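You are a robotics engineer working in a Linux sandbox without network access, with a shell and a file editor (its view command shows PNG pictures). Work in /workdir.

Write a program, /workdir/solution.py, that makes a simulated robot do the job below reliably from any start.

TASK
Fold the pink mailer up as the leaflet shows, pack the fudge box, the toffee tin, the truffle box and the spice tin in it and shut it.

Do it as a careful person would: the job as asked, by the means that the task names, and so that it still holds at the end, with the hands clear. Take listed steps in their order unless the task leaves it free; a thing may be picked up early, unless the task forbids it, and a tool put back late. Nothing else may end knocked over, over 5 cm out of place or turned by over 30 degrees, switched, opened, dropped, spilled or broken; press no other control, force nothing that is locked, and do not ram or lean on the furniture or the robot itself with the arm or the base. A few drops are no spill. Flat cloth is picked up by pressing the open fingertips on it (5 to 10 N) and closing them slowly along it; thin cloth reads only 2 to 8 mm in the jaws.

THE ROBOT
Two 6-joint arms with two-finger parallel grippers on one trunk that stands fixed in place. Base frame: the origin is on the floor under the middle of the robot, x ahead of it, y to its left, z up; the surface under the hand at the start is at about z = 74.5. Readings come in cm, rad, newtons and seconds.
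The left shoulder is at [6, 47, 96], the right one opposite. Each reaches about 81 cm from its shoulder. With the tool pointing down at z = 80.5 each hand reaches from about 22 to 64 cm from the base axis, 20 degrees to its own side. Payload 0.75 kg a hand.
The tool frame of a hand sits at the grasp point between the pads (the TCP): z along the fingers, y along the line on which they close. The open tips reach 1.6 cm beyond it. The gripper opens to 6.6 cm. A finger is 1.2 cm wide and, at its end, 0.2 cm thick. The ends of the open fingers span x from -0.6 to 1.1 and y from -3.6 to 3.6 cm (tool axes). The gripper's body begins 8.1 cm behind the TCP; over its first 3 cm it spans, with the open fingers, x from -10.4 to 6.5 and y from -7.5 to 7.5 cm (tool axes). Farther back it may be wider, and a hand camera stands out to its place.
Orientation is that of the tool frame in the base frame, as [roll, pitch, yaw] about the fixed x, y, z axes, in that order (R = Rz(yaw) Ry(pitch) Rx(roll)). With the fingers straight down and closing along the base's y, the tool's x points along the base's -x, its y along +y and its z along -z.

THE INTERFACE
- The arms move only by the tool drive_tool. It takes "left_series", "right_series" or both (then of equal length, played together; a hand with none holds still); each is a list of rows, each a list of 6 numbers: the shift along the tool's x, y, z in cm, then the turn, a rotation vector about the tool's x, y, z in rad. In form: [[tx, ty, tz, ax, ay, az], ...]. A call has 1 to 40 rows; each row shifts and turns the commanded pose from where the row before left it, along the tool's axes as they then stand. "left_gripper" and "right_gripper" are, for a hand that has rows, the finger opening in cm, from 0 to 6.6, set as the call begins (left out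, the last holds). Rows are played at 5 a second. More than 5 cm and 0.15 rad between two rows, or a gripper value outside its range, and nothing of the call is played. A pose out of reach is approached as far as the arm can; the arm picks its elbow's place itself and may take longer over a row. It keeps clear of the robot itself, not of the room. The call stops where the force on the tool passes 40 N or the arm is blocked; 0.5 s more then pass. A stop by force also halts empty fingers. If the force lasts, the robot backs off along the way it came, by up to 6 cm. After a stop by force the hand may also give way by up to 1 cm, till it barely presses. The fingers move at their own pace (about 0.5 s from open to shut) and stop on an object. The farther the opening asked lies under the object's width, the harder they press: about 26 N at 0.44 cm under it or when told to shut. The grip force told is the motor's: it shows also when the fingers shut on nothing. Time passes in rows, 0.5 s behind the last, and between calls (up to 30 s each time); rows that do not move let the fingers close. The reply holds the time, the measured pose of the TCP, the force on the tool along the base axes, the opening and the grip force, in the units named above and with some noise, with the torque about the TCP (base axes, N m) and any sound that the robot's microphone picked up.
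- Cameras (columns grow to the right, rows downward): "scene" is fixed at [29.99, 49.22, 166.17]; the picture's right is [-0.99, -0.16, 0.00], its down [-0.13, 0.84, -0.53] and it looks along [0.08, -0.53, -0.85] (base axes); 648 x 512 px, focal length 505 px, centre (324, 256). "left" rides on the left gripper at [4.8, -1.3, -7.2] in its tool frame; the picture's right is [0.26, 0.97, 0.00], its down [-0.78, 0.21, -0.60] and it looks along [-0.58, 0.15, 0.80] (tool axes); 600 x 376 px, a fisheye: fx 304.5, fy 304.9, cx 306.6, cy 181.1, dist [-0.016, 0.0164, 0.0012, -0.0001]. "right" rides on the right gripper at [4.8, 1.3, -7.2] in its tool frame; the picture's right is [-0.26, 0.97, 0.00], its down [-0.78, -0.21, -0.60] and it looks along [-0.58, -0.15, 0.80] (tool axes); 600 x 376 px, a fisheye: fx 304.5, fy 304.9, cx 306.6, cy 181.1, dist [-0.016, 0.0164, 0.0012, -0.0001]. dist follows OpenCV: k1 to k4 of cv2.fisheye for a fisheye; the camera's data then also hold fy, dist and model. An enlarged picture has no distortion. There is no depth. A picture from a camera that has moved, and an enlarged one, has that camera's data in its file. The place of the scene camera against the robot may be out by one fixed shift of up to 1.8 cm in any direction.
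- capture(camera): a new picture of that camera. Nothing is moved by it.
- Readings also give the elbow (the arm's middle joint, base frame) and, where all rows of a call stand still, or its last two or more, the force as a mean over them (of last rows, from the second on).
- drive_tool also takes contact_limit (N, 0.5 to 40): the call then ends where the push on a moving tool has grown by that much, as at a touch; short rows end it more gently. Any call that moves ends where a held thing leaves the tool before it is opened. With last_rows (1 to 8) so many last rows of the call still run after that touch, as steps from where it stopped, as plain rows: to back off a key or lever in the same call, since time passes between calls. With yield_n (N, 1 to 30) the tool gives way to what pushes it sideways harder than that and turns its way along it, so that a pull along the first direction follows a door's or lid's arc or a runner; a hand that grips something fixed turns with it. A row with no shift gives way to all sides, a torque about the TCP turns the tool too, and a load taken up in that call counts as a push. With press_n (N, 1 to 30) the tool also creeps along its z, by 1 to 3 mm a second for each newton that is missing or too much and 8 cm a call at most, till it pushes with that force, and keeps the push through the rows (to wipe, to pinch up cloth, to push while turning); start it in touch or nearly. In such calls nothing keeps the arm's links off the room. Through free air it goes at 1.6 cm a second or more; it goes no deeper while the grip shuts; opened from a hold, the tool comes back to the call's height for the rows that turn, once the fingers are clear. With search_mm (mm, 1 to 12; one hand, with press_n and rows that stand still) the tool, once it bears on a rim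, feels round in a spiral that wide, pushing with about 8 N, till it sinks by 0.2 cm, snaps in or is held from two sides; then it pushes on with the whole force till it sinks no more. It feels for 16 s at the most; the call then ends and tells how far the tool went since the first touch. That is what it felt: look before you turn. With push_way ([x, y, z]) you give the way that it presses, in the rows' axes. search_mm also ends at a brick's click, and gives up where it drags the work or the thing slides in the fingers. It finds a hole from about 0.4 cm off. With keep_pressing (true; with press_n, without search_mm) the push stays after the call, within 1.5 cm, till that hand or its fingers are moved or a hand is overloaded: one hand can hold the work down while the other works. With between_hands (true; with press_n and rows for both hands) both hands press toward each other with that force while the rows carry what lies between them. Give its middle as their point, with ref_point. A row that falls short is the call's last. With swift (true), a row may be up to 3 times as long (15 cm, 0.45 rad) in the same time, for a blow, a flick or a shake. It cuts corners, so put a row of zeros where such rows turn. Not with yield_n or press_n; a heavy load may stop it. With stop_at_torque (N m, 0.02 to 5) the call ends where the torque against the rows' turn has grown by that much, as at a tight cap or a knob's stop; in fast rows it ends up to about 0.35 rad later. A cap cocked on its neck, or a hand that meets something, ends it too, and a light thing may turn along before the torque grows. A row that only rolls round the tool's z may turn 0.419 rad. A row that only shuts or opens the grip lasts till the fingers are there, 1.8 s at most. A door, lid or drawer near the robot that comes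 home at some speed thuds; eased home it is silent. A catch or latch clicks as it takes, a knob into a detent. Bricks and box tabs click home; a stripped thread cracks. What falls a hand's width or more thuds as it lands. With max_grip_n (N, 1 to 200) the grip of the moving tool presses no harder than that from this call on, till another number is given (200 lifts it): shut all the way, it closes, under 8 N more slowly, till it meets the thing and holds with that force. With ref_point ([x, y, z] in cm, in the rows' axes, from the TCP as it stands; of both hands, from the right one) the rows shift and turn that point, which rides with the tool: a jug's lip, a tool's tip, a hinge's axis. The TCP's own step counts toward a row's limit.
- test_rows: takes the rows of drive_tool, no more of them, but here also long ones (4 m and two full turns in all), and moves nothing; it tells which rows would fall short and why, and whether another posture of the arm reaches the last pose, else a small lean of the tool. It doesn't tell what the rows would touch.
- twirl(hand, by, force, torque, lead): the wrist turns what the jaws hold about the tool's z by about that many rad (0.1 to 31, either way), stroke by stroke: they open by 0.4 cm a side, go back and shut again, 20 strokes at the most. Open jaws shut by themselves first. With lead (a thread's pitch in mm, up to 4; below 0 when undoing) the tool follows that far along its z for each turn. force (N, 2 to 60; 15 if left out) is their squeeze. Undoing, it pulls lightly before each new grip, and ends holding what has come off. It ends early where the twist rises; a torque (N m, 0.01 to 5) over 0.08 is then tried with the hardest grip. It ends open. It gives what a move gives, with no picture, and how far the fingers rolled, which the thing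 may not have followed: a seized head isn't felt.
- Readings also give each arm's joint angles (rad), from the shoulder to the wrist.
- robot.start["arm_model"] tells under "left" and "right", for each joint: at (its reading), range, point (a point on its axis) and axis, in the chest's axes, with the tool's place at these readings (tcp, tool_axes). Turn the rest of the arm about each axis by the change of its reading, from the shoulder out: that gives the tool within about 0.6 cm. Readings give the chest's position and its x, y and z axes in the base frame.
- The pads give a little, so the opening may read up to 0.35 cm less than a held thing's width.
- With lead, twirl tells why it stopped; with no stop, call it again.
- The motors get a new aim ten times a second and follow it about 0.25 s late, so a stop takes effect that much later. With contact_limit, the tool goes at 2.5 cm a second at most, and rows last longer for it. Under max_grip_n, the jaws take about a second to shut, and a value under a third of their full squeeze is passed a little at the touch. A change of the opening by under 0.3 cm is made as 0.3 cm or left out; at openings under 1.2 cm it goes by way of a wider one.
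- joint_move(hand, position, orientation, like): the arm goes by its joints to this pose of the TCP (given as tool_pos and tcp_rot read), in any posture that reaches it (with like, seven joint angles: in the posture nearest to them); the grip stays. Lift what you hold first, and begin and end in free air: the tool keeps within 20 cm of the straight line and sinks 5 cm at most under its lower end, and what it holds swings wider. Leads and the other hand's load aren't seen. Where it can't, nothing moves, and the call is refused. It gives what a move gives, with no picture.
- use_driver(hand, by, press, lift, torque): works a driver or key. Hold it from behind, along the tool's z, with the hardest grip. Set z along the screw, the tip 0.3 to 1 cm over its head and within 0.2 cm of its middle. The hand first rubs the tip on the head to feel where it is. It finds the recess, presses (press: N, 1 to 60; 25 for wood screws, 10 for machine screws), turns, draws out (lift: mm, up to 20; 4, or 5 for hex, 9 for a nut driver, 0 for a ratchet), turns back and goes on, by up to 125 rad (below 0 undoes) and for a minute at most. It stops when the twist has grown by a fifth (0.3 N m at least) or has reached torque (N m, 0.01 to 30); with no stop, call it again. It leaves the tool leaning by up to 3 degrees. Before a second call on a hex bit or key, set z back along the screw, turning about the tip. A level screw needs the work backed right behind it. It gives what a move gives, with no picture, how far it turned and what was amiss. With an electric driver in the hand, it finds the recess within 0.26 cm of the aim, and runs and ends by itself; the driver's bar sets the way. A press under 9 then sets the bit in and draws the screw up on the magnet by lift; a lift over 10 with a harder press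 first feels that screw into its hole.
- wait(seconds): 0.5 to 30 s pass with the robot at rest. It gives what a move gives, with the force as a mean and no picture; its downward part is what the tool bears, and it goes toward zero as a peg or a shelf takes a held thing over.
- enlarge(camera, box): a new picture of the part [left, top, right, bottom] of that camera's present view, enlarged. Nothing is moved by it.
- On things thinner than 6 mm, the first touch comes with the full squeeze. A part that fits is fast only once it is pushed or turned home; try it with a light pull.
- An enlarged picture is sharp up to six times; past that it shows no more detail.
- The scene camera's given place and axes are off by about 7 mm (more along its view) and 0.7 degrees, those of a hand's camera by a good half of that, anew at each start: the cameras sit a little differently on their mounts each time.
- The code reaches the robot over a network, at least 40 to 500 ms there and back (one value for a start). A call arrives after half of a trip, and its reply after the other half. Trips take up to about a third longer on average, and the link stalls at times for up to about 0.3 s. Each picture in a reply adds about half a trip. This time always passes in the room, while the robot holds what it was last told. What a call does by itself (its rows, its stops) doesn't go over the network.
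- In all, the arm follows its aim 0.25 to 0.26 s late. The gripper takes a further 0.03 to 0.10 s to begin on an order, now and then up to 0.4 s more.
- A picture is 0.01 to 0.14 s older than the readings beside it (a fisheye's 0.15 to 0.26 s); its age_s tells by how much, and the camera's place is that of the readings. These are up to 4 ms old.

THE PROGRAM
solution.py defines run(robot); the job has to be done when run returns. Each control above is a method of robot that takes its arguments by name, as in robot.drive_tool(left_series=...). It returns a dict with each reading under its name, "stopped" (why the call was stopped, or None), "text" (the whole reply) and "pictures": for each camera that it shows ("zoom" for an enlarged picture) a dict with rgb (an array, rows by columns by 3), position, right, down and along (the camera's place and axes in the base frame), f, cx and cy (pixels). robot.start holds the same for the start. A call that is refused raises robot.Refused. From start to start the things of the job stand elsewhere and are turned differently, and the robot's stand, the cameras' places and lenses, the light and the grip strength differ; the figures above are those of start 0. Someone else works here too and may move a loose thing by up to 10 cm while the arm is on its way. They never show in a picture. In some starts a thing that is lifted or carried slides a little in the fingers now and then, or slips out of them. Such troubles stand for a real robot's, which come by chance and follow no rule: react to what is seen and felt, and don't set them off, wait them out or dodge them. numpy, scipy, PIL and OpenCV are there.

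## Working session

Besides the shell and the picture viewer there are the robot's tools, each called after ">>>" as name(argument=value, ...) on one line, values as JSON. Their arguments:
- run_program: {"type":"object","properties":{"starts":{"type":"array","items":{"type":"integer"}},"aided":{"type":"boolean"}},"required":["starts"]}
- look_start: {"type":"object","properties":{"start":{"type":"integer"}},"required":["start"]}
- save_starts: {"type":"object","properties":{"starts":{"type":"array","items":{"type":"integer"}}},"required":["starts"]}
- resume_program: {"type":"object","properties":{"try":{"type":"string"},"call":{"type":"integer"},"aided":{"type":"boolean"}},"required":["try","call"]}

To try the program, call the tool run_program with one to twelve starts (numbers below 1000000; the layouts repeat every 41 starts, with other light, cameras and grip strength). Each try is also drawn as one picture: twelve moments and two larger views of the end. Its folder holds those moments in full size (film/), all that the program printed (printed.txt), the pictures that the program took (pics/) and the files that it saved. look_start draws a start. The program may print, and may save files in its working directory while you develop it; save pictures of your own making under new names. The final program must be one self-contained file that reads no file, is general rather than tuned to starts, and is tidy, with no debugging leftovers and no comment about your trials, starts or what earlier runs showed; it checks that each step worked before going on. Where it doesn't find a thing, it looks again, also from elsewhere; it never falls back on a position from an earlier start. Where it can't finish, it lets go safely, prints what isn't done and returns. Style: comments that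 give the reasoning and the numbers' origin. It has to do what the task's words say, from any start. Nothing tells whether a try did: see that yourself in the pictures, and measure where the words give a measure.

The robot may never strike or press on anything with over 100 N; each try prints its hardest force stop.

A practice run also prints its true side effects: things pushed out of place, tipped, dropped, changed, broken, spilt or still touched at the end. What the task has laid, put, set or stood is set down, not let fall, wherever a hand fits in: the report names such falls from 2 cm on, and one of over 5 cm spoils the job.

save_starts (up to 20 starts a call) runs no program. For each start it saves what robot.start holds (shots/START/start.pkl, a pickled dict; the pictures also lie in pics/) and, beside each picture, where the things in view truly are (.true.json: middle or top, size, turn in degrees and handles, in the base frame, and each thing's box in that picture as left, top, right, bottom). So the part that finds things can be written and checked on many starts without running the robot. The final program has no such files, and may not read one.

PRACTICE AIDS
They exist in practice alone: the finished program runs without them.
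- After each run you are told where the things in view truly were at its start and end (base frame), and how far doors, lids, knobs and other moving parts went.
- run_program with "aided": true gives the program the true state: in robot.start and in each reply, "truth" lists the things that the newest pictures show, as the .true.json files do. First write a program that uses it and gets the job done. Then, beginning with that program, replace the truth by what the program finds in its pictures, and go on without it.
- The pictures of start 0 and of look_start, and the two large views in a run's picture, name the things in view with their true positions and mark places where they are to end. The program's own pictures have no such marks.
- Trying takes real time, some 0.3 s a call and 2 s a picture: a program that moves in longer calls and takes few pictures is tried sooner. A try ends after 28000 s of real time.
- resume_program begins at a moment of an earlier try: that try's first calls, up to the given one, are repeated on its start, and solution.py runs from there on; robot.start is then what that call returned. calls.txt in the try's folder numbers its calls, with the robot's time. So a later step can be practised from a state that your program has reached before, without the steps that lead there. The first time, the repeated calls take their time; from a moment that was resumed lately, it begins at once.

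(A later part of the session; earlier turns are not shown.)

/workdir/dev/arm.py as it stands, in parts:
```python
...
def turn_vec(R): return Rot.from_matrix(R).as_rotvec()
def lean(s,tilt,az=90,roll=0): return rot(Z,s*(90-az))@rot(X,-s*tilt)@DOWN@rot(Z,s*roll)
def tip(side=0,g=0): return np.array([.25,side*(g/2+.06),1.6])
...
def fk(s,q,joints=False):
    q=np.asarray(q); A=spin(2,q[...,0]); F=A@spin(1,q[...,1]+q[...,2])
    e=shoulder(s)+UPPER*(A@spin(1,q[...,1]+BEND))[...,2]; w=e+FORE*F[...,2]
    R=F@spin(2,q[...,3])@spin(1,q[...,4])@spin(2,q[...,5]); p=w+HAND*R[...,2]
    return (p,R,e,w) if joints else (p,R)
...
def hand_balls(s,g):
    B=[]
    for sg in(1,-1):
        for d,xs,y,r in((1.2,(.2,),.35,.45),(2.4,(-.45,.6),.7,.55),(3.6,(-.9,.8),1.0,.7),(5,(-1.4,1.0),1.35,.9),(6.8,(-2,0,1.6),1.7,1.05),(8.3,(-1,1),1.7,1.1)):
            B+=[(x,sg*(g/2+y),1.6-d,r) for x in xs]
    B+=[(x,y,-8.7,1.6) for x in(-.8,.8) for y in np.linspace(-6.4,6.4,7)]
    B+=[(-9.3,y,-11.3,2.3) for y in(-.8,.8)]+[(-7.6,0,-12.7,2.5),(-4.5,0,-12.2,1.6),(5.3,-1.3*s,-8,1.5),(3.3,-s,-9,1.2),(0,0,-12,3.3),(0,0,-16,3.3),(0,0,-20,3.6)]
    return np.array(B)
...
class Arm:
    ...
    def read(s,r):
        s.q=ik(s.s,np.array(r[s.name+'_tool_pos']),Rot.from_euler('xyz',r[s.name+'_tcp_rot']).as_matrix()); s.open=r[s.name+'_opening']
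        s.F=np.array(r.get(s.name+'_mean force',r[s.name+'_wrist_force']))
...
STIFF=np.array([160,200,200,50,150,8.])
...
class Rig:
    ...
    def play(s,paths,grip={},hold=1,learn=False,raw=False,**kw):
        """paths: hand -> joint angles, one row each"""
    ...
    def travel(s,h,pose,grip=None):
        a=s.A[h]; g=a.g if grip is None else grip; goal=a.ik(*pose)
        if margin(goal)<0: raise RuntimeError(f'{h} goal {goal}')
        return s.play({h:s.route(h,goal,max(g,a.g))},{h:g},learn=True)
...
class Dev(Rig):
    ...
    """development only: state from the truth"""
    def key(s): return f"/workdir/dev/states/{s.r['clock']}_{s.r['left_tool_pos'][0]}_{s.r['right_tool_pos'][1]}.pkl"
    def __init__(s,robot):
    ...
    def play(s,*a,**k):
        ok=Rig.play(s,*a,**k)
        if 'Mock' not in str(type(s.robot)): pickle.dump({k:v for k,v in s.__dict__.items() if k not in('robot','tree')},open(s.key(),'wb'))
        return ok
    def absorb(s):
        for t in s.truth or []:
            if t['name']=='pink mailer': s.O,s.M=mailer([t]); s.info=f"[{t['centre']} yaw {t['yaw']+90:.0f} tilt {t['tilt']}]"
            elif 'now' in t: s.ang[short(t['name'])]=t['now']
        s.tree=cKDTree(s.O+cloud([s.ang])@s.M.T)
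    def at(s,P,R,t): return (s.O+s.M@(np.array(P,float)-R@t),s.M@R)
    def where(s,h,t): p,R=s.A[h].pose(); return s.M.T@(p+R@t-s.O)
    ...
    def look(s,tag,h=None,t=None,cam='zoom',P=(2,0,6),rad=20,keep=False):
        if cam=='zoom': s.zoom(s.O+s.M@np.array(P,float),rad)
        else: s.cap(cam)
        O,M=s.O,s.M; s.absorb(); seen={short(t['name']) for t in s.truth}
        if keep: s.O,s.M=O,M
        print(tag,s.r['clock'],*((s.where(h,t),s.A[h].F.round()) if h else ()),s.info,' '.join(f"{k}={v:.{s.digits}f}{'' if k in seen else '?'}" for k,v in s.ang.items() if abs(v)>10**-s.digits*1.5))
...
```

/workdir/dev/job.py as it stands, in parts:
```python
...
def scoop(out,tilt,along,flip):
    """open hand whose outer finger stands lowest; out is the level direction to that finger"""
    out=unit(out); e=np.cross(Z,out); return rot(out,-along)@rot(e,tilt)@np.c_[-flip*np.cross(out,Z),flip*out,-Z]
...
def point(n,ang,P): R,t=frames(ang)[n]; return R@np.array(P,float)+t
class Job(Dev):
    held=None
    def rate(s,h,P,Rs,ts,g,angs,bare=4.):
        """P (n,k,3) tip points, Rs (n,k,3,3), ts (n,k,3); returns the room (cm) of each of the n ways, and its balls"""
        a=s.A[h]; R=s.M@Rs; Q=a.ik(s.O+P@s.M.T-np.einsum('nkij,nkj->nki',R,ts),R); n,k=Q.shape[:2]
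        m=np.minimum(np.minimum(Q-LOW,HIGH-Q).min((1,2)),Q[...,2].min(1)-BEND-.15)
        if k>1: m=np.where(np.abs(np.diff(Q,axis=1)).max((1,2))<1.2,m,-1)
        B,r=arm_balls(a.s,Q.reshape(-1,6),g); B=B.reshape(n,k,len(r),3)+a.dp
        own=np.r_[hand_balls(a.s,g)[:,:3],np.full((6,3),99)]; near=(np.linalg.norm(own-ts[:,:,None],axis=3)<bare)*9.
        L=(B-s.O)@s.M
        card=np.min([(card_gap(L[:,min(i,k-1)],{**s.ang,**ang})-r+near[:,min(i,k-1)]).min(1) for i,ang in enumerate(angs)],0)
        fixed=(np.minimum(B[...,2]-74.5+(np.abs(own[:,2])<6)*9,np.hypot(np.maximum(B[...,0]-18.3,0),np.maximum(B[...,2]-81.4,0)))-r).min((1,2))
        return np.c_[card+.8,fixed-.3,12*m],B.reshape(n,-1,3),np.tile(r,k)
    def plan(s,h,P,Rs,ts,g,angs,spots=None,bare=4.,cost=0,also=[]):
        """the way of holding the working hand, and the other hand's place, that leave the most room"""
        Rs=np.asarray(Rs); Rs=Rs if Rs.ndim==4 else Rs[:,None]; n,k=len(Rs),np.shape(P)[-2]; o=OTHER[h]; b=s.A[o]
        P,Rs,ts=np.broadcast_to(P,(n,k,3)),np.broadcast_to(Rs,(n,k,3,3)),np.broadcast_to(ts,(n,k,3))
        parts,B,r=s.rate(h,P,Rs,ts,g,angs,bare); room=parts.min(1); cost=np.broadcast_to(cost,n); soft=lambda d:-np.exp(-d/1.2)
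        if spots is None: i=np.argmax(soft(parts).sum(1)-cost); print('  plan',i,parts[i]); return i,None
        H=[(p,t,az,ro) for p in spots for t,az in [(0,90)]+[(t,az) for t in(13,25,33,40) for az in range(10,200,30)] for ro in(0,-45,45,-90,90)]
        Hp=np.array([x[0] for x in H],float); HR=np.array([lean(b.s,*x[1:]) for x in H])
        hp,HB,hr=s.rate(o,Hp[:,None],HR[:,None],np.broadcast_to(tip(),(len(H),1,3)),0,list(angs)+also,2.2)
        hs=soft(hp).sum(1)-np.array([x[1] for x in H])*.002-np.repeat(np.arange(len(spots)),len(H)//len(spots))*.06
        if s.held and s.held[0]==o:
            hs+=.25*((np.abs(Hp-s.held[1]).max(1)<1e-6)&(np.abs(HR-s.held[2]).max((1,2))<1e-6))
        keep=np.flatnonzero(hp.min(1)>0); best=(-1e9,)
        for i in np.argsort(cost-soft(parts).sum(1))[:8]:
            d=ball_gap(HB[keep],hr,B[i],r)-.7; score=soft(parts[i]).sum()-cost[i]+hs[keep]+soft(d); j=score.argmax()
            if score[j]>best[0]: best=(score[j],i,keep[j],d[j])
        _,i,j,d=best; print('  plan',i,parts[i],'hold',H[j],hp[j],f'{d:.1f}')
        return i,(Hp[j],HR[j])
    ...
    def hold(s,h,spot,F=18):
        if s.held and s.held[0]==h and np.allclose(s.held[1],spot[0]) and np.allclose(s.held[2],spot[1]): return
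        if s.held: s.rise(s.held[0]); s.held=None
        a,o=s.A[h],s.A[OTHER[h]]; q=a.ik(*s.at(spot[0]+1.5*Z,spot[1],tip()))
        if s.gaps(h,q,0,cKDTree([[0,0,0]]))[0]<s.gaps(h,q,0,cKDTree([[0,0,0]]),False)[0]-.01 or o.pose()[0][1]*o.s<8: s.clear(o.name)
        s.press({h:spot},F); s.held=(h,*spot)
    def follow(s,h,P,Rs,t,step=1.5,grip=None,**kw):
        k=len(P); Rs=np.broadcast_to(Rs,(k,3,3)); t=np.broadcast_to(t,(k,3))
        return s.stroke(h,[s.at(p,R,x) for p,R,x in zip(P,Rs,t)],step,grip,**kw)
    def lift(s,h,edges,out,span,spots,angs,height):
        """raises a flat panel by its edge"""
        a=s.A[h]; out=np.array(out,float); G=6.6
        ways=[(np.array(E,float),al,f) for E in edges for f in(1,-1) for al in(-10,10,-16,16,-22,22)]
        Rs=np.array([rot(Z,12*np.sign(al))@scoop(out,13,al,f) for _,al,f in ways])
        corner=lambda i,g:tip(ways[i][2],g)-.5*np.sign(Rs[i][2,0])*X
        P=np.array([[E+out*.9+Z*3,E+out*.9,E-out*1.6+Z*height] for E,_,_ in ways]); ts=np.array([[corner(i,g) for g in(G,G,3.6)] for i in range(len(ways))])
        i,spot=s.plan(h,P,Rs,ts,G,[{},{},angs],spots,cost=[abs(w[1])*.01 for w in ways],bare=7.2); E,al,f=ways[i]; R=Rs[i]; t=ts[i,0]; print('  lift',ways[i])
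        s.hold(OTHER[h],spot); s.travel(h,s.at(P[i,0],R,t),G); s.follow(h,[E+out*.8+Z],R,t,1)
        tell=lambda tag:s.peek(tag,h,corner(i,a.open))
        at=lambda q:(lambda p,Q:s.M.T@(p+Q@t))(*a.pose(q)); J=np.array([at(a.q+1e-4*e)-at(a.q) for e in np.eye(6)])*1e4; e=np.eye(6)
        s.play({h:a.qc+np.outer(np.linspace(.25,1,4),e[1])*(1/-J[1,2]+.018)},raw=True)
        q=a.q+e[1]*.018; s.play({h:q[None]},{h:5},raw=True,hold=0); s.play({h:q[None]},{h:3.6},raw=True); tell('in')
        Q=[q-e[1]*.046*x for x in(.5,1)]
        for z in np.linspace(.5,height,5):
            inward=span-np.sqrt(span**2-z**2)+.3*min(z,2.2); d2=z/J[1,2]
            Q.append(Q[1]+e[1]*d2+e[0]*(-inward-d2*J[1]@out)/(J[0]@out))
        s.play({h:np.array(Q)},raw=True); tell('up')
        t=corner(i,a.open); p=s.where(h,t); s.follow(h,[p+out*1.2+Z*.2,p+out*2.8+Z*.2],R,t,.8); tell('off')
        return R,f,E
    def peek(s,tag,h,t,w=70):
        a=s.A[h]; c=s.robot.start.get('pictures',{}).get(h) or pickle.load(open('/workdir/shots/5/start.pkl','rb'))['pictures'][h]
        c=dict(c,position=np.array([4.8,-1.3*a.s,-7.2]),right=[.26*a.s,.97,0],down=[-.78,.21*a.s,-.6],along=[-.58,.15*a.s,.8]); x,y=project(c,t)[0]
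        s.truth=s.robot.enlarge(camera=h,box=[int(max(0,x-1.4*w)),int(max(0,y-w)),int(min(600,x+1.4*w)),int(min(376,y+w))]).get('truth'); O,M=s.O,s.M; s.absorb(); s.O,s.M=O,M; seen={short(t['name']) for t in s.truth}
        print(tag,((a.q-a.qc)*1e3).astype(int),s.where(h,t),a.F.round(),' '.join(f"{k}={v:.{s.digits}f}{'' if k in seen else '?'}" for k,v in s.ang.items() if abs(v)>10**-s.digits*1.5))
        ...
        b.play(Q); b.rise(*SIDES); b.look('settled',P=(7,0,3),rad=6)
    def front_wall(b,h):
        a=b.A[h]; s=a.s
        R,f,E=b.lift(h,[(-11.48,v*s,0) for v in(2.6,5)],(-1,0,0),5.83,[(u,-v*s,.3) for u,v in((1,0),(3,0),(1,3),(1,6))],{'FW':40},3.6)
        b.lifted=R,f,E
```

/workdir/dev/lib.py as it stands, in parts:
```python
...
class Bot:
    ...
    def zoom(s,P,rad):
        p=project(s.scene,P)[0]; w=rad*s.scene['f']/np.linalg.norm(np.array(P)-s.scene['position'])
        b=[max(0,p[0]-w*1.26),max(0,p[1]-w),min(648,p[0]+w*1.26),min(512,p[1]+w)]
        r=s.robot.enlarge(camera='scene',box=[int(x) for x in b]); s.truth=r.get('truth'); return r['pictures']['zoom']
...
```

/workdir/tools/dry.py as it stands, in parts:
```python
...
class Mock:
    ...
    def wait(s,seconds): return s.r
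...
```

>>> resume_program(try="040_start5", call=27, aided=true)

```text
start 5: the program ran to its end; ended at 115 s after 35 calls; force stops 0; side effects: gift is still touched; picture: runs/041_start5/film.png
truly, at the start (base frame, cm): pink mailer middle [33.4, -2.4, 74.6], turned -93.0 degrees; fudge box middle [41.5, 40.4, 76.3], turned 143.0 degrees; pink mailer inside top [33.8, -2.4, 74.8], turned -93.0 degrees; toffee tin middle [35.6, 33.6, 76.3], turned 132.0 degrees; truffle box middle [34.4, -45.9, 76.3], turned 6.0 degrees; spice tin middle [34.0, -36.9, 76.3], turned -5.0 degrees; pink mailer left outer wall middle [34.2, 9.8, 74.6], turned to -0.0 degrees (shut 90.0, open 0.0); pink mailer left wall top middle [34.4, 13.1, 74.6], turned to 0.0 degrees (shut 90.0, open 0.0); pink mailer left inner wall middle [34.6, 16.2, 74.6], turned to 0.0 degrees (shut 90.0, open 0.0); pink mailer left front ear middle [25.7, 9.6, 74.6], turned to -0.0 degrees (shut 90.0, open 0.0); pink mailer left back ear middle [42.5, 8.6, 74.6], turned to 0.0 degrees (shut 90.0, open 0.0); pink mailer right inner wall middle [32.3, -21.0, 74.6], turned to 0.0 degrees (shut 90.0, open 0.0); pink mailer right wall top middle [32.5, -17.8, 74.6], turned to 0.0 degrees (shut 90.0, open 0.0); pink mailer front wall middle [24.9, -1.9, 74.6], turned to 0.0 degrees (shut 90.0, open 0.0); pink mailer back wall middle [42.0, -2.9, 74.6], turned to -0.0 degrees (shut 90.0, open 0.0); pink mailer right outer wall middle [32.7, -14.6, 74.6], turned to -0.0 degrees (shut 90.0, open 0.0)
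truly, at the end (base frame, cm): pink mailer middle [35.6, -1.2, 74.6], turned -90.0 degrees; fudge box middle [41.5, 40.4, 76.3], turned 143.0 degrees; pink mailer inside top [36.0, -1.2, 74.8], turned -90.0 degrees; toffee tin middle [35.6, 33.6, 76.3], turned 132.0 degrees; truffle box middle [34.4, -45.9, 76.3], turned 6.0 degrees; spice tin middle [34.0, -36.9, 76.3], turned -5.0 degrees; pink mailer back wall middle [43.6, -1.2, 76.5], turned to 39.1 degrees (shut 90.0, open 0.0); pink mailer front wall middle [27.1, -1.2, 74.7], turned to 0.0 degrees (shut 90.0, open 0.0); pink mailer right outer wall middle [35.6, -13.5, 74.7], turned to 0.0 degrees (shut 90.0, open 0.0); pink mailer right back ear middle [43.4, -12.7, 76.4], turned to 0.6 degrees (shut 90.0, open 0.0); pink mailer left outer wall middle [35.6, 11.0, 74.7], turned to 0.0 degrees (shut 90.0, open 0.0); pink mailer left back ear middle [43.4, 10.2, 76.4], turned to 0.0 degrees (shut 90.0, open 0.0); pink mailer lid middle [49.3, -1.2, 82.5], turned to 11.1 degrees (shut 90.0, open 0.0); pink mailer left front ear middle [27.2, 10.3, 74.7], turned to 0.0 degrees (shut 90.0, open 0.0); pink mailer right front ear middle [27.2, -12.7, 74.7], turned to 1.2 degrees (shut 90.0, open 0.0); pink mailer right wall top middle [35.6, -16.7, 74.7], turned to -0.2 degrees (shut 90.0, open 0.0)
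truly, parts that move: pink mailer left outer wall turns from 90 (shut) to 0 (open) degrees: -0 at the start, -0 to -0 on the way, 0 at the end; pink mailer left wall top turns from 90 (shut) to 0 (open) degrees: 0 at the start, -0.2 to 0.1 on the way, -0.2 at the end; pink mailer left inner wall turns from 90 (shut) to 0 (open) degrees: 0 at the start, 0 to 0.2 on the way, 0.2 at the end; pink mailer left front ear turns from 90 (shut) to 0 (open) degrees: -0 at the start, -0 to -0 on the way, 0 at the end; pink mailer left back ear turns from 90 (shut) to 0 (open) degrees: 0 at the start, 0 to 0.1 on the way, 0 at the end; pink mailer right inner wall turns from 90 (shut) to 0 (open) degrees: 0 at the start, 0 to 3.1 on the way, 0.2 at the end; pink mailer right wall top turns from 90 (shut) to 0 (open) degrees: 0 at the start, -0.2 to 3.2 on the way, -0.2 at the end; pink mailer front wall turns from 90 (shut) to 0 (open) degrees: 0 at the start, 0 to 0 on the way, 0 at the end
  plan 3 [0.14 3.68 0.4 ] hold (array([  2. , -17.5,   0.3]), 25, 130, -90) [2.13 5.36 7.96] 19.3
under 67.7 [22.9   7.15  0.24] [-21.  16.   5.] [[32.8, -2.5, 74.7] yaw -4 tilt 0] LID=10 LWG=21
up 72.3 [ 1.87  6.51 16.26] [  9. -10.  -7.] [[31.2, -2.7, 74.8] yaw 1 tilt 1] LID=23 LWG=17
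off 76.3 [[31.2, -2.7, 74.7] yaw 1 tilt 0] BW=40 LID=23? LWG=18
settled 94.5 [[35.7, -1.2, 74.7] yaw 0 tilt 0] BW=40? LID=23? LWG=18?
  plan 12 [3.85 0.34 4.16] hold ((1, 0, 0.3), 13, 100, -90) [2.43 6.71 4.64] 3.0
  lift (array([-11.48,   5.  ,   0.  ]), -10, 1)
   NOTE 107.4 ["left hand out of reach, approached as far as the arm can: row 1 (row 1: the arm would meet the robot's body; short by 0.5 cm and 0.017 rad)"]
in [  0 -19   0  14   0 -12] [-10.43   4.76   1.44] [ 3. -6. -6.] BW=39 LID=11 LWG=18?
up [ -2 -16   0   2   5  -2] [-8.6   3.45  7.24] [ 2. -5. -7.] BW=39 LID=11 LWG=18?
off [  1 -18  -2   8   2  -8] [-11.07   3.06   9.4 ] [  8. -15.  -3.] BW=39 LID=11 LWG=18?
```

```bash
cd /workdir; grep -n ' 9[345]\.' runs/041_start5/calls.txt; cat > solution.py <<'E'
import sys; sys.path.insert(0,'/workdir/dev')
from job import *
def run(robot):
    b=Job(robot); h='left'; a=b.A[h]; out=[]
    def probe(name,R,t,z=0.,y=3.):
        last=fk(1,a.qc); P=[np.array([30,y,84.])]+[np.array([x,y,74.5+z]) for x in np.arange(29,19.4,-.25)]; rows=[]
        for p in P:
            p=p-R@t; rows.append([float(x) for x in np.r_[last[1].T@(p-last[0]),turn_vec(last[1].T@R)]]); last=(p,R)
        txt=robot.test_rows(left_series=rows)['text']; m=re.search(r'rows? (\d+)',txt[txt.find('short')-60 if 0 else 0:])
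        if not out: print(txt)
        k=int(m.group(1))-1 if m else -1; B=hand_balls(1,6.6); W=P[k]-R@t+B[:,:3]@R.T; d=np.hypot(np.maximum(W[:,0]-18.3,0),np.maximum(W[:,2]-81.4,0))-B[:,3]
        out.append((name,R,P[k]-R@t)); print(name,P[k][0],f'{d.min():.1f}',B[d.argmin(),:3],(W[d.argmin()]-[0,0,74.5])[[0,2]].round(1),'' if 'body' in txt else txt[:80])
    for f in(1,-1):
        for tilt,al,yaw in((13,-10,-12),(13,10,12),(8,-10,-12),(8,10,12),(8,-10,-30),(8,10,30),(0,0,0)): probe((f,tilt,al,yaw),rot(Z,yaw)@scoop(-X,tilt,al,f),tip(f,6.6))
    probe('down',DOWN,tip()); probe('down z3',DOWN,tip(),3); probe('flip',lean(1,0,90,180)@rot(Z,-20),tip())
    pickle.dump(out,open('/workdir/dev/probe.pkl','wb'))
E
```

```text
47:47 93.3 s drive_tool
48:48 94.5 s drive_tool
49:49 94.8 s enlarge
```

>>> resume_program(try="041_start5", call=48, aided=true)

```text
start 5: the program ran to its end; ended at 99 s after 18 calls; force stops 0; side effects: none; picture: runs/042_start5/film.png
truly, at the start (base frame, cm): pink mailer middle [33.4, -2.4, 74.6], turned -93.0 degrees; fudge box middle [41.5, 40.4, 76.3], turned 143.0 degrees; pink mailer inside top [33.8, -2.4, 74.8], turned -93.0 degrees; toffee tin middle [35.6, 33.6, 76.3], turned 132.0 degrees; truffle box middle [34.4, -45.9, 76.3], turned 6.0 degrees; spice tin middle [34.0, -36.9, 76.3], turned -5.0 degrees; pink mailer left outer wall middle [34.2, 9.8, 74.6], turned to -0.0 degrees (shut 90.0, open 0.0); pink mailer left wall top middle [34.4, 13.1, 74.6], turned to 0.0 degrees (shut 90.0, open 0.0); pink mailer left inner wall middle [34.6, 16.2, 74.6], turned to 0.0 degrees (shut 90.0, open 0.0); pink mailer left front ear middle [25.7, 9.6, 74.6], turned to -0.0 degrees (shut 90.0, open 0.0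); pink mailer left back ear middle [42.5, 8.6, 74.6], turned to 0.0 degrees (shut 90.0, open 0.0); pink mailer right inner wall middle [32.3, -21.0, 74.6], turned to 0.0 degrees (shut 90.0, open 0.0); pink mailer right wall top middle [32.5, -17.8, 74.6], turned to 0.0 degrees (shut 90.0, open 0.0); pink mailer front wall middle [24.9, -1.9, 74.6], turned to 0.0 degrees (shut 90.0, open 0.0); pink mailer back wall middle [42.0, -2.9, 74.6], turned to -0.0 degrees (shut 90.0, open 0.0); pink mailer right outer wall middle [32.7, -14.6, 74.6], turned to -0.0 degrees (shut 90.0, open 0.0)
truly, at the end (base frame, cm): pink mailer middle [35.7, -1.2, 74.7], turned -90.0 degrees; fudge box middle [41.5, 40.4, 76.3], turned 143.0 degrees; pink mailer inside top [36.1, -1.2, 74.8], turned -90.0 degrees; truffle box middle [34.4, -45.9, 76.3], turned 6.0 degrees; spice tin middle [34.0, -36.9, 76.3], turned -5.0 degrees; pink mailer right inner wall middle [35.6, -19.9, 74.7], turned to 0.2 degrees (shut 90.0, open 0.0); pink mailer left wall top middle [35.7, 14.3, 74.7], turned to -0.2 degrees (shut 90.0, open 0.0); pink mailer right wall top middle [35.6, -16.7, 74.7], turned to -0.2 degrees (shut 90.0, open 0.0); pink mailer left inner wall middle [35.7, 17.5, 74.7], turned to 0.2 degrees (shut 90.0, open 0.0); pink mailer left outer wall middle [35.7, 11.1, 74.7], turned to 0.0 degrees (shut 90.0, open 0.0); pink mailer right outer wall middle [35.6, -13.4, 74.7], turned to 0.0 degrees (shut 90.0, open 0.0); pink mailer left back ear middle [43.5, 10.3, 76.4], turned to 0.0 degrees (shut 90.0, open 0.0); pink mailer right back ear middle [43.4, -12.7, 76.4], turned to 0.6 degrees (shut 90.0, open 0.0); pink mailer left front ear middle [27.2, 10.3, 74.7], turned to 0.0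 degrees (shut 90.0, open 0.0); pink mailer right front ear middle [27.2, -12.7, 74.7], turned to 1.2 degrees (shut 90.0, open 0.0); pink mailer left lid wing middle [48.9, 9.0, 83.0], turned to 18.1 degrees (shut 90.0, open 0.0)
truly, parts that move: pink mailer left outer wall turns from 90 (shut) to 0 (open) degrees: -0 at the start, -0 to -0 on the way, 0 at the end; pink mailer left wall top turns from 90 (shut) to 0 (open) degrees: 0 at the start, -0.2 to 0.1 on the way, -0.2 at the end; pink mailer left inner wall turns from 90 (shut) to 0 (open) degrees: 0 at the start, 0 to 0.2 on the way, 0.2 at the end; pink mailer left front ear turns from 90 (shut) to 0 (open) degrees: -0 at the start, -0 to -0 on the way, 0 at the end; pink mailer left back ear turns from 90 (shut) to 0 (open) degrees: 0 at the start, 0 to 0 on the way, 0 at the end; pink mailer right inner wall turns from 90 (shut) to 0 (open) degrees: 0 at the start, 0 to 0.3 on the way, 0.2 at the end; pink mailer right wall top turns from 90 (shut) to 0 (open) degrees: 0 at the start, -0.2 to 0 on the way, -0.2 at the end; pink mailer front wall turns from 90 (shut) to 0 (open) degrees: 0 at the start, 0 to 0 on the way, -0 at the end
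left hand would fall short: row 26, 27, 28, 29, 30, 31, 32, 33, 34, 35, 36, 37, 38, 39, 40 (row 26: the arm would meet the robot's body; short by 0.5 cm and 0.0 rad; no clear posture reaches the last pose from here; it does with the tool turned by [0.052, 0.244, -0.052] rad about the base axes)
(1, 13, -10, -12) 23.0 0.5 [-0.8  6.4 -8.7] [18.4  9. ] 
(1, 13, 10, 12) 25.5 1.7 [-0.8  6.4 -8.7] [20.5  9.4] left hand would fall short: row 16, 17, 18, 19, 20, 21, 22, 23, 24, 25, 26, 27, 
(1, 8, -10, -12) 21.75 -0.2 [ 1.6  5.  -5.2] [19.2  6.6] 
(1, 8, 10, 12) 21.5 -0.6 [-2.   5.  -5.2] [18.8  6.8] left hand would fall short: row 32, 33, 34, 35, 36, 37, 38, 39, 40 (row 32: join
(1, 8, -10, -30) 20.5 -1.1 [ 1.6  5.  -5.2] [18.2  6.6] 
(1, 8, 10, 30) 30.0 11.2 [-0.9  4.3 -2. ] [28.5 13.1] left hand would fall short: row 1, 2, 3, 4, 5, 6, 7, 8, 9, 10, 11, 12, 13, 14, 1
(1, 0, 0, 0) 19.5 -1.1 [-2.   5.  -5.2] [17.9  6.8] every row is in reach
(-1, 13, -10, -12) 23.0 0.4 [-2.  -5.  -5.2] [19.7  6.6] 
(-1, 13, 10, 12) 22.75 0.3 [ 1.6 -5.  -5.2] [19.6  6.4] 
(-1, 8, -10, -12) 21.5 -0.6 [-2.  -5.  -5.2] [18.8  6.8] 
(-1, 8, 10, 12) 21.5 -0.4 [ 1.6 -5.  -5.2] [18.9  6.6] 
(-1, 8, -10, -30) 20.75 -1.1 [-2.  -5.  -5.2] [18.   6.8] 
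(-1, 8, 10, 30) 20.5 -1.1 [ 1.6 -5.  -5.2] [18.2  6.6] 
(-1, 0, 0, 0) 19.5 -1.1 [-2.  -5.  -5.2] [17.9  6.8] every row is in reach
down 19.75 -1.0 [ 1.6  5.  -5.2] [18.4  6.8] 
down z3 19.5 -0.1 [ 0.8  4.3 -2. ] [19.   6.6] every row is in reach
flip 20.75 -1.1 [-2.  -5.  -5.2] [16.9  6.8]
```

```bash
cd /workdir; python3 - <<'E'
s=open('dev/job.py').read()
s=s.replace("angs,bare=4.):","angs,bare=4.,sink=0):").replace("np.maximum(B[...,2]-81.4,0)))-r).min((1,2))","np.maximum(B[...,2]-81.4-sink,0)))-r).min((1,2))").replace("fixed-.3","fixed+.3")
s=s.replace("cost=0,also=[]):","cost=0,also=[],sink=0):").replace("s.rate(h,P,Rs,ts,g,angs,bare)","s.rate(h,P,Rs,ts,g,angs,bare,sink)").replace("+also,2.2)","+also,2.2,2)")
s=s.replace("ways=[(np.array(E,float),al,f) for E in edges for f in(1,-1) for al in(-10,10,-16,16,-22,22)]","ways=[(np.array(E,float),al,f,tl,y) for E in edges for f in(1,-1) for al in(-10,10,-16,16,-22,22) for tl,y in((13,12),(9,12),(9,22))]")
s=s.replace("Rs=np.array([rot(Z,12*np.sign(al))@scoop(out,13,al,f) for _,al,f in ways])","Rs=np.array([rot(Z,y*np.sign(al))@scoop(out,tl,al,f) for _,al,f,tl,y in ways])").replace("for E,_,_ in ways]","for E,*_ in ways]")
s=s.replace("cost=[abs(w[1])*.01 for w in ways],bare=7.2); E,al,f=ways[i]","cost=[abs(w[1])*.01+(w[3]<13)*.06+(w[4]>12)*.03 for w in ways],bare=7.2,sink=1.3); E,al,f=ways[i][:3]")
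s=s.replace("s.follow(h,[E+out*.8+Z],R,t,1)","s.follow(h,[E+out*.8+.7*Z],R,t,1)").replace("*(1/-J[1,2]+.018)},raw=True)","*(s.where(h,t)[2]+.9)/-J[1,2]},raw=True)")
a=s.index("    def front_wall")
s=s[:a]+'''    def front_wall(b,h):
        a=b.A[h]; s=a.s
        R,f,E=b.lift(h,[(-11.48,v*s,0) for v in(2.6,5)],(-1,0,0),5.83,[(u,-v*s,.3) for u,v in((1,0),(3,0),(1,3),(1,6))],{'FW':40},3.8)
        b.R=R,f,E
    def over_front(b,h,top=145):
        a=b.A[h]; s=a.s; R,f,E=b.R; fw=b.ang['FW']; g=6.6; t=tip(f,g)
        edge=lambda x:point('FW',{'FW':x},(-11.48,E[1],0))
        K=[x for x in(35,50,65,80,95,110,125,top) if x>fw+5]
        drop=lambda x:np.interp(x,[0,30,60],[0,1.6,2.])
        P=[edge(fw)+[-1.6,0,1],edge(fw)*[1,1,0]+[-.8,0,.5]]+[edge(x)-drop(x)*np.array([-.16,0,1]) if x<85 else point('FW',{'FW':x},(-9.8,E[1],-.1)) for x in K]
        angs=[{},{}]+[{'FW':x} for x in K]
        Rs=np.array([[R]*len(P)])
        i,spot=b.plan(h,np.array(P),Rs,t,g,angs,[b.held[1],(3,-3*s,.3),(3,-7*s,.3),(2,-17.5*s,.3)],bare=7.2)
        b.hold(OTHER[h],spot); b.travel(h,b.at(P[0],R,t),g)
        for j in range(1,len(P)):
            b.follow(h,P[j:j+1],R,t,1.2,hold=0); b.peek(angs[j],h,t)
        b.follow(h,[point('FW',{'FW':x},(-9.8,E[1],-.8)) for x in(120,95,70)]+[(-9.5,E[1],8)],R,t,2); b.peek('off',h,t); b.robot.wait(seconds=3); b.look('later',P=(-6,0,3),rad=5)
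'''
open('dev/job.py','w').write(s)
E
cat > solution.py <<'E'
import sys; sys.path.insert(0,'/workdir/dev')
from job import *
def run(robot):
    b=Job(robot); dry='Mock' in str(type(robot)); b.ang.update(BW=39,LID=11); b.truth=None; b.absorb()
    b.front_wall('left')
    if dry: b.ang.update(FW=20); b.absorb=lambda:None
    b.over_front('left')
E
tools/py tools/dry.py t94.5 | grep -E 'plan|lift|dry|Err'
```

```text
  plan 54 [ 3.91 -0.8   5.08] hold ((1, 0, 0.3), 25, 100, -90) [2.13 5.96 5.59] 4.2
  lift (array([-11.48,   5.  ,   0.  ]), -10, -1, 13, 12)
  plan 0 [ 4.2  -0.75  5.07] hold ((2, -17.5, 0.3), 0, 90, -45) [2.66 7.8  6.78] 9.0
dry ok 140.9
```

>>> resume_program(try="041_start5", call=48, aided=true)

```text
start 5: the program ran to its end; ended at 146 s after 42 calls; force stops 0; side effects: gift right inner is still touched; picture: runs/043_start5/film.png
truly, at the start (base frame, cm): pink mailer middle [33.4, -2.4, 74.6], turned -93.0 degrees; fudge box middle [41.5, 40.4, 76.3], turned 143.0 degrees; pink mailer inside top [33.8, -2.4, 74.8], turned -93.0 degrees; toffee tin middle [35.6, 33.6, 76.3], turned 132.0 degrees; truffle box middle [34.4, -45.9, 76.3], turned 6.0 degrees; spice tin middle [34.0, -36.9, 76.3], turned -5.0 degrees; pink mailer left outer wall middle [34.2, 9.8, 74.6], turned to -0.0 degrees (shut 90.0, open 0.0); pink mailer left wall top middle [34.4, 13.1, 74.6], turned to 0.0 degrees (shut 90.0, open 0.0); pink mailer left inner wall middle [34.6, 16.2, 74.6], turned to 0.0 degrees (shut 90.0, open 0.0); pink mailer left front ear middle [25.7, 9.6, 74.6], turned to -0.0 degrees (shut 90.0, open 0.0); pink mailer left back ear middle [42.5, 8.6, 74.6], turned to 0.0 degrees (shut 90.0, open 0.0); pink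 mailer right inner wall middle [32.3, -21.0, 74.6], turned to 0.0 degrees (shut 90.0, open 0.0); pink mailer right wall top middle [32.5, -17.8, 74.6], turned to 0.0 degrees (shut 90.0, open 0.0); pink mailer front wall middle [24.9, -1.9, 74.6], turned to 0.0 degrees (shut 90.0, open 0.0); pink mailer back wall middle [42.0, -2.9, 74.6], turned to -0.0 degrees (shut 90.0, open 0.0); pink mailer right outer wall middle [32.7, -14.6, 74.6], turned to -0.0 degrees (shut 90.0, open 0.0)
truly, at the end (base frame, cm): pink mailer middle [35.5, -1.4, 74.7], turned -90.0 degrees; fudge box middle [41.5, 40.4, 76.3], turned 143.0 degrees; pink mailer inside top [35.9, -1.4, 74.8], turned -90.0 degrees; toffee tin middle [35.6, 33.6, 76.3], turned 132.0 degrees; truffle box middle [34.4, -45.9, 76.3], turned 6.0 degrees; spice tin middle [34.0, -36.9, 76.3], turned -5.0 degrees; pink mailer right inner wall middle [35.5, -20.1, 74.6], turned to 0.3 degrees (shut 90.0, open 0.0); pink mailer right wall top middle [35.5, -16.9, 74.6], turned to -0.3 degrees (shut 90.0, open 0.0); pink mailer right outer wall middle [35.5, -13.6, 74.7], turned to -0.0 degrees (shut 90.0, open 0.0); pink mailer right back ear middle [43.3, -12.9, 76.4], turned to 0.6 degrees (shut 90.0, open 0.0); pink mailer front wall middle [27.0, -1.4, 74.7], turned to 0.4 degrees (shut 90.0, open 0.0); pink mailer right front ear middle [27.1, -12.9, 74.7], turned to 1.2 degrees (shut 90.0, open 0.0); pink mailer left front ear middle [27.1, 10.1, 74.7], turned to 0.0 degrees (shut 90.0, open 0.0); pink mailer left outer wall middle [35.5, 10.9, 74.7], turned to 0.0 degrees (shut 90.0, open 0.0); pink mailer right lid wing middle [49.3, -11.7, 82.6], turned to 0.1 degrees (shut 90.0, open 0.0); pink mailer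 left wall top middle [35.5, 14.1, 74.7], turned to -0.2 degrees (shut 90.0, open 0.0)
truly, parts that move: pink mailer left outer wall turns from 90 (shut) to 0 (open) degrees: -0 at the start, -0 to -0 on the way, 0 at the end; pink mailer left wall top turns from 90 (shut) to 0 (open) degrees: 0 at the start, -0.2 to 0 on the way, -0.2 at the end; pink mailer left inner wall turns from 90 (shut) to 0 (open) degrees: 0 at the start, 0 to 0.2 on the way, 0.2 at the end; pink mailer left front ear turns from 90 (shut) to 0 (open) degrees: -0 at the start, -0 to -0 on the way, 0 at the end; pink mailer left back ear turns from 90 (shut) to 0 (open) degrees: 0 at the start, 0 to 0 on the way, 0 at the end; pink mailer right inner wall turns from 90 (shut) to 0 (open) degrees: 0 at the start, 0 to 0.3 on the way, 0.3 at the end; pink mailer right wall top turns from 90 (shut) to 0 (open) degrees: 0 at the start, -0.3 to 0 on the way, -0.3 at the end; pink mailer front wall turns from 90 (shut) to 0 (open) degrees: 0 at the start, 0 to 0.4 on the way, 0.4 at the end
  plan 38 [3.38 0.52 5.42] hold ((1, 0, 0.3), 25, 100, -90) [2.13 5.96 5.22] 3.3
  lift (array([-11.48,   5.  ,   0.  ]), -10, 1, 9, 22)
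in [ -6 -15   0   2   6  -8] [-11.39   4.98   0.06] [-4.  5.  6.] BW=39 LID=11 LWG=18?
up [-3 22  1  6  4 -4] [-9.07  4.11  4.32] [ 2. -6. -7.] BW=39 LID=11 LWG=18?
off [ 0 21 -5  8  3 -4] [-11.65   4.33   4.56] [  7. -14.  -5.] BW=39 LID=11 LWG=18?
  plan 0 [3.65 1.15 5.45] hold ((2, -17.5, 0.3), 0, 90, -90) [2.65 7.8  7.7 ] 10.7
{} [ -5 -16   9  16   3 -14] [-12.34   4.91   0.56] [-6. 11.  4.] BW=39? LID=11? LWG=18?
{'FW': 35} [-3 24  7  5  0 -3] [-10.42   5.09   1.52] [-2.  1. -8.] BW=39? LID=11? LWG=18?
{'FW': 50} [-1 24 10  1 -3  1] [-9.39  5.16  2.4 ] [-2.  2. -8.] BW=39? LID=11? LWG=18?
{'FW': 65} [-1  0  7  3 -1 -4] [-8.    5.05  3.25] [-5.  9. -1.] BW=39 LID=11? LWG=18?
{'FW': 80} [ -3 -17  14   6  -9  -9] [-6.66  5.04  3.84] [-9. 13.  2.] BW=39 LID=11? LWG=18?
{'FW': 95} [ -4 -17  13   6  -8 -10] [-5.74  5.    4.29] [-9. 12.  2.] BW=39 LID=11? LWG=18?
{'FW': 110} [ -3 -15   7   6  -4  -9] [-4.56  4.94  4.18] [-10.  12.   2.] BW=39 LID=11? LWG=18?
{'FW': 125} [ -3 -18  12   6  -6 -10] [-3.63  4.99  3.74] [-9. 12.  2.] BW=39 LID=11? LWG=18?
{'FW': 145} [ -3 -16   9  -1   2  -2] [-2.52  4.82  2.82] [-9. 11.  3.] BW=39 LID=11? LWG=18?
off [ 0 24 -5  4 -6 -4] [-9.35  5.12  7.81] [  7. -12.  -5.] BW=39? LID=11? LWG=18?
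later 141.2 [[35.5, -1.4, 74.7] yaw 0 tilt 0] BW=39? LID=11? LWG=18?
```

```bash
cd /workdir; python3 - <<'E'
import cv2,glob,numpy as np
fs=sorted(glob.glob('/workdir/runs/043_start5/pics/*zoom.png')); print([f[-12:-9] for f in fs])
ims=[cv2.imread(f) for f in fs[1:4]]
cv2.imwrite('/workdir/pics/a.png',np.hstack([cv2.resize(a,None,fx=.7,fy=.7) for a in ims]))
E
```

```text
['066', '077', '080', '082', '092', '094', '096', '098', '100', '103', '105', '107', '109', '112', '114']
```

View /workdir/pics/a.png

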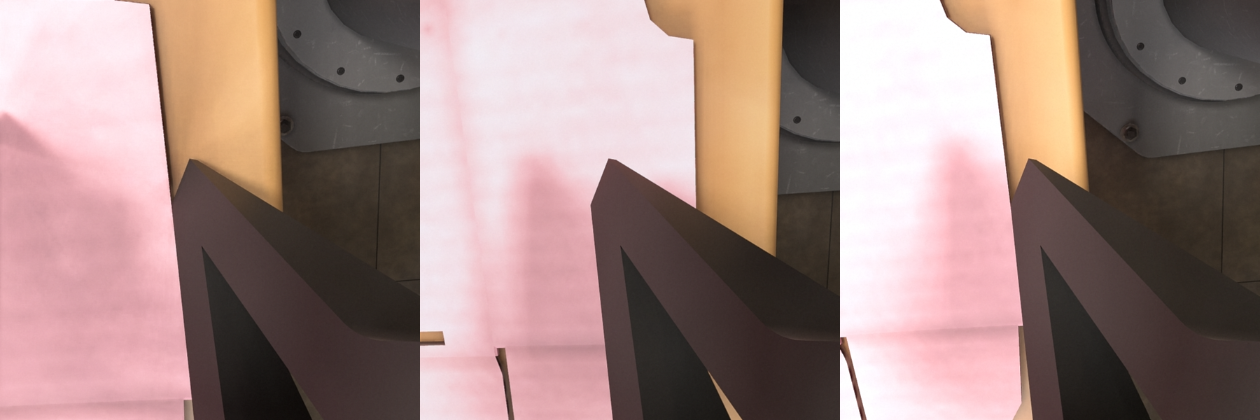

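```bash
cd /workdir; python3 - <<'E'
s=open('dev/job.py').read()
s=s.replace("""        Q=[q-e[1]*.046*x for x in(.5,1)]
""","""        way=-np.sign(J[0]@out); lag=.0035+3.5*np.linalg.norm(J[0])/100/STIFF[0]
        for k in range(3):
            if way*(q-a.q)[0]>.8*lag: break
            q[0]=a.q[0]+way*lag*1.15; s.play({h:q[None]},raw=True,hold=0); tell('push')
        Q=[q-e[1]*.046*x for x in(.5,1)]
""")
s=s.replace("        a=b.A[h]; s=a.s; R,f,E=b.R; fw=b.ang['FW'];","        a=b.A[h]; s=a.s; R,f,E=b.R; fw=b.ang['FW']; assert fw>5;")
open('dev/job.py','w').write(s)
E
```

```text
(no output)
```

>>> resume_program(try="041_start5", call=48, aided=true)

```text
start 5: the program crashed; ended at 116 s after 16 calls; force stops 0; side effects: gift is still touched; picture: runs/044_start5/film.png
truly, at the start (base frame, cm): pink mailer middle [33.4, -2.4, 74.6], turned -93.0 degrees; fudge box middle [41.5, 40.4, 76.3], turned 143.0 degrees; pink mailer inside top [33.8, -2.4, 74.8], turned -93.0 degrees; toffee tin middle [35.6, 33.6, 76.3], turned 132.0 degrees; truffle box middle [34.4, -45.9, 76.3], turned 6.0 degrees; spice tin middle [34.0, -36.9, 76.3], turned -5.0 degrees; pink mailer left outer wall middle [34.2, 9.8, 74.6], turned to -0.0 degrees (shut 90.0, open 0.0); pink mailer left wall top middle [34.4, 13.1, 74.6], turned to 0.0 degrees (shut 90.0, open 0.0); pink mailer left inner wall middle [34.6, 16.2, 74.6], turned to 0.0 degrees (shut 90.0, open 0.0); pink mailer left front ear middle [25.7, 9.6, 74.6], turned to -0.0 degrees (shut 90.0, open 0.0); pink mailer left back ear middle [42.5, 8.6, 74.6], turned to 0.0 degrees (shut 90.0, open 0.0); pink mailer right inner wall middle [32.3, -21.0, 74.6], turned to 0.0 degrees (shut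 90.0, open 0.0); pink mailer right wall top middle [32.5, -17.8, 74.6], turned to 0.0 degrees (shut 90.0, open 0.0); pink mailer front wall middle [24.9, -1.9, 74.6], turned to 0.0 degrees (shut 90.0, open 0.0); pink mailer back wall middle [42.0, -2.9, 74.6], turned to -0.0 degrees (shut 90.0, open 0.0); pink mailer right outer wall middle [32.7, -14.6, 74.6], turned to -0.0 degrees (shut 90.0, open 0.0)
truly, at the end (base frame, cm): pink mailer middle [35.6, -1.5, 74.6], turned -90.0 degrees; fudge box middle [41.5, 40.4, 76.3], turned 143.0 degrees; pink mailer inside top [36.0, -1.5, 74.8], turned -90.0 degrees; toffee tin middle [35.6, 33.6, 76.3], turned 132.0 degrees; truffle box middle [34.4, -45.9, 76.3], turned 6.0 degrees; spice tin middle [34.0, -36.9, 76.3], turned -5.0 degrees; pink mailer back wall middle [43.5, -1.5, 76.5], turned to 39.1 degrees (shut 90.0, open 0.0); pink mailer front wall middle [27.1, -1.4, 74.7], turned to 1.2 degrees (shut 90.0, open 0.0); pink mailer left front ear middle [27.2, 10.0, 74.7], turned to 0.0 degrees (shut 90.0, open 0.0); pink mailer right outer wall middle [35.6, -13.7, 74.7], turned to 0.0 degrees (shut 90.0, open 0.0); pink mailer right back ear middle [43.4, -13.0, 76.4], turned to 0.6 degrees (shut 90.0, open 0.0); pink mailer left outer wall middle [35.6, 10.8, 74.7], turned to 0.1 degrees (shut 90.0, open 0.0); pink mailer lid middle [49.3, -1.5, 82.5], turned to 11.1 degrees (shut 90.0, open 0.0); pink mailer left back ear middle [43.4, 10.0, 76.4], turned to 0.0 degrees (shut 90.0, open 0.0); pink mailer right front ear middle [27.2, -12.9, 74.8], turned to 1.2 degrees (shut 90.0, open 0.0); pink mailer right wall top middle [35.6, -17.0, 74.7], turned to -0.2 degrees (shut 90.0, open 0.0)
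truly, parts that move: pink mailer left outer wall turns from 90 (shut) to 0 (open) degrees: -0 at the start, -0 to 0.1 on the way, 0.1 at the end; pink mailer left wall top turns from 90 (shut) to 0 (open) degrees: 0 at the start, -0.2 to 0 on the way, -0.2 at the end; pink mailer left inner wall turns from 90 (shut) to 0 (open) degrees: 0 at the start, 0 to 0.2 on the way, 0.2 at the end; pink mailer left front ear turns from 90 (shut) to 0 (open) degrees: -0 at the start, -0 to -0 on the way, 0 at the end; pink mailer left back ear turns from 90 (shut) to 0 (open) degrees: 0 at the start, 0 to 0 on the way, 0 at the end; pink mailer right inner wall turns from 90 (shut) to 0 (open) degrees: 0 at the start, 0 to 0.2 on the way, 0.2 at the end; pink mailer right wall top turns from 90 (shut) to 0 (open) degrees: 0 at the start, -0.2 to 0 on the way, -0.2 at the end; pink mailer front wall turns from 90 (shut) to 0 (open) degrees: 0 at the start, 0 to 1.2 on the way, 1.2 at the end
  plan 38 [3.38 0.52 5.42] hold ((1, 0, 0.3), 25, 100, -90) [2.13 5.96 5.22] 3.3
  lift (array([-11.48,   5.  ,   0.  ]), -10, 1, 9, 22)
in [ -5 -14   0  -1   7   0] [-11.27   4.73   0.03] [-5.  5.  5.] BW=39 LID=11 LWG=18?
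push [-15 -14   0  -1   7   0] [-11.27   4.72   0.02] [-5.  6.  4.] BW=39 LID=11 LWG=18?
up [-13  22   0   5   1  -5] [-8.87  3.69  4.43] [ 4. -7. -7.] BW=39 LID=11 LWG=18?
off [-6 23 -1  4 -3  0] [-11.84   3.79   4.51] [  6. -12.  -4.] BW=39 LID=11 LWG=18?
Traceback (most recent call last):
  File "solution.py", line 7, in run
    b.over_front('left')
    ~~~~~~~~~~~~^^^^^^^^
  File "/workdir/dev/job.py", line 129, in over_front
    a=b.A[h]; s=a.s; R,f,E=b.R; fw=b.ang['FW']; assert fw>5; g=6.6; t=tip(f,g)
                                                       ^^^^
AssertionError
```

```bash
cd /workdir; python3 - <<'E'
import cv2,glob,numpy as np
fs=sorted(glob.glob('/workdir/runs/044_start5/pics/*zoom.png')); ff=sorted(glob.glob('/workdir/runs/044_start5/film/*.png')); print([f[-12:-9] for f in fs],[f[-11:] for f in ff])
ims=[cv2.resize(cv2.imread(f),(400,400)) for f in fs[1:3]]+[cv2.resize(cv2.imread(f)[100:350,150:400],(400,400),interpolation=cv2.INTER_CUBIC) for f in (ff[8],ff[10])]
cv2.imwrite('/workdir/pics/a.png',np.hstack(ims))
E
```

```text
['066', '077', '079', '082', '084'] ['/00_93s.png', '/01_93s.png', '02_100s.png', '03_100s.png', '04_100s.png', '05_106s.png', '06_106s.png', '07_114s.png', '08_114s.png', '09_114s.png', '10_116s.png', '11_116s.png']
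```

View /workdir/pics/a.png

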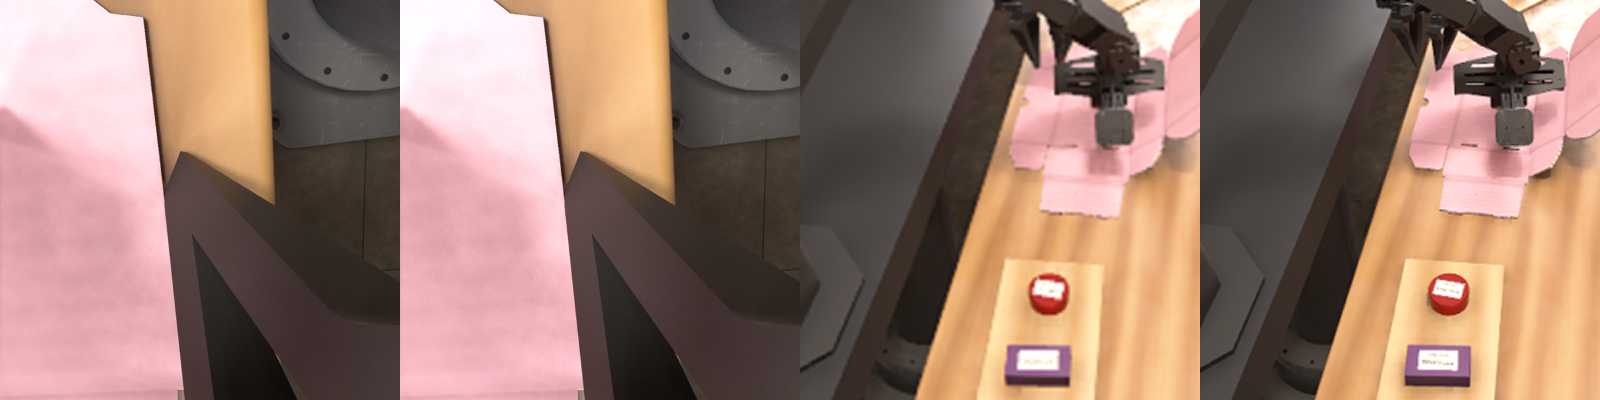

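```bash
cd /workdir; python3 - <<'E'
import cv2,glob,numpy as np
fs=sorted(glob.glob('/workdir/runs/044_start5/pics/*zoom.png')); ff=sorted(glob.glob('/workdir/runs/044_start5/film/*.png'))
ims=[cv2.resize(cv2.imread(f),(400,400)) for f in fs[3:5]]+[cv2.resize(cv2.imread(f)[40:200,190:350],(400,400),interpolation=cv2.INTER_CUBIC) for f in (ff[8],ff[10])]
cv2.imwrite('/workdir/pics/a.png',np.hstack(ims))
E
tail -9 runs/044_start5/calls.txt
```

```text
56 108.6 s drive_tool
57 109.9 s drive_tool
58 110.1 s enlarge
59 111.1 s drive_tool
60 111.3 s enlarge
61 113.7 s drive_tool
62 113.8 s enlarge
63 115.7 s drive_tool
64 115.9 s enlarge
```

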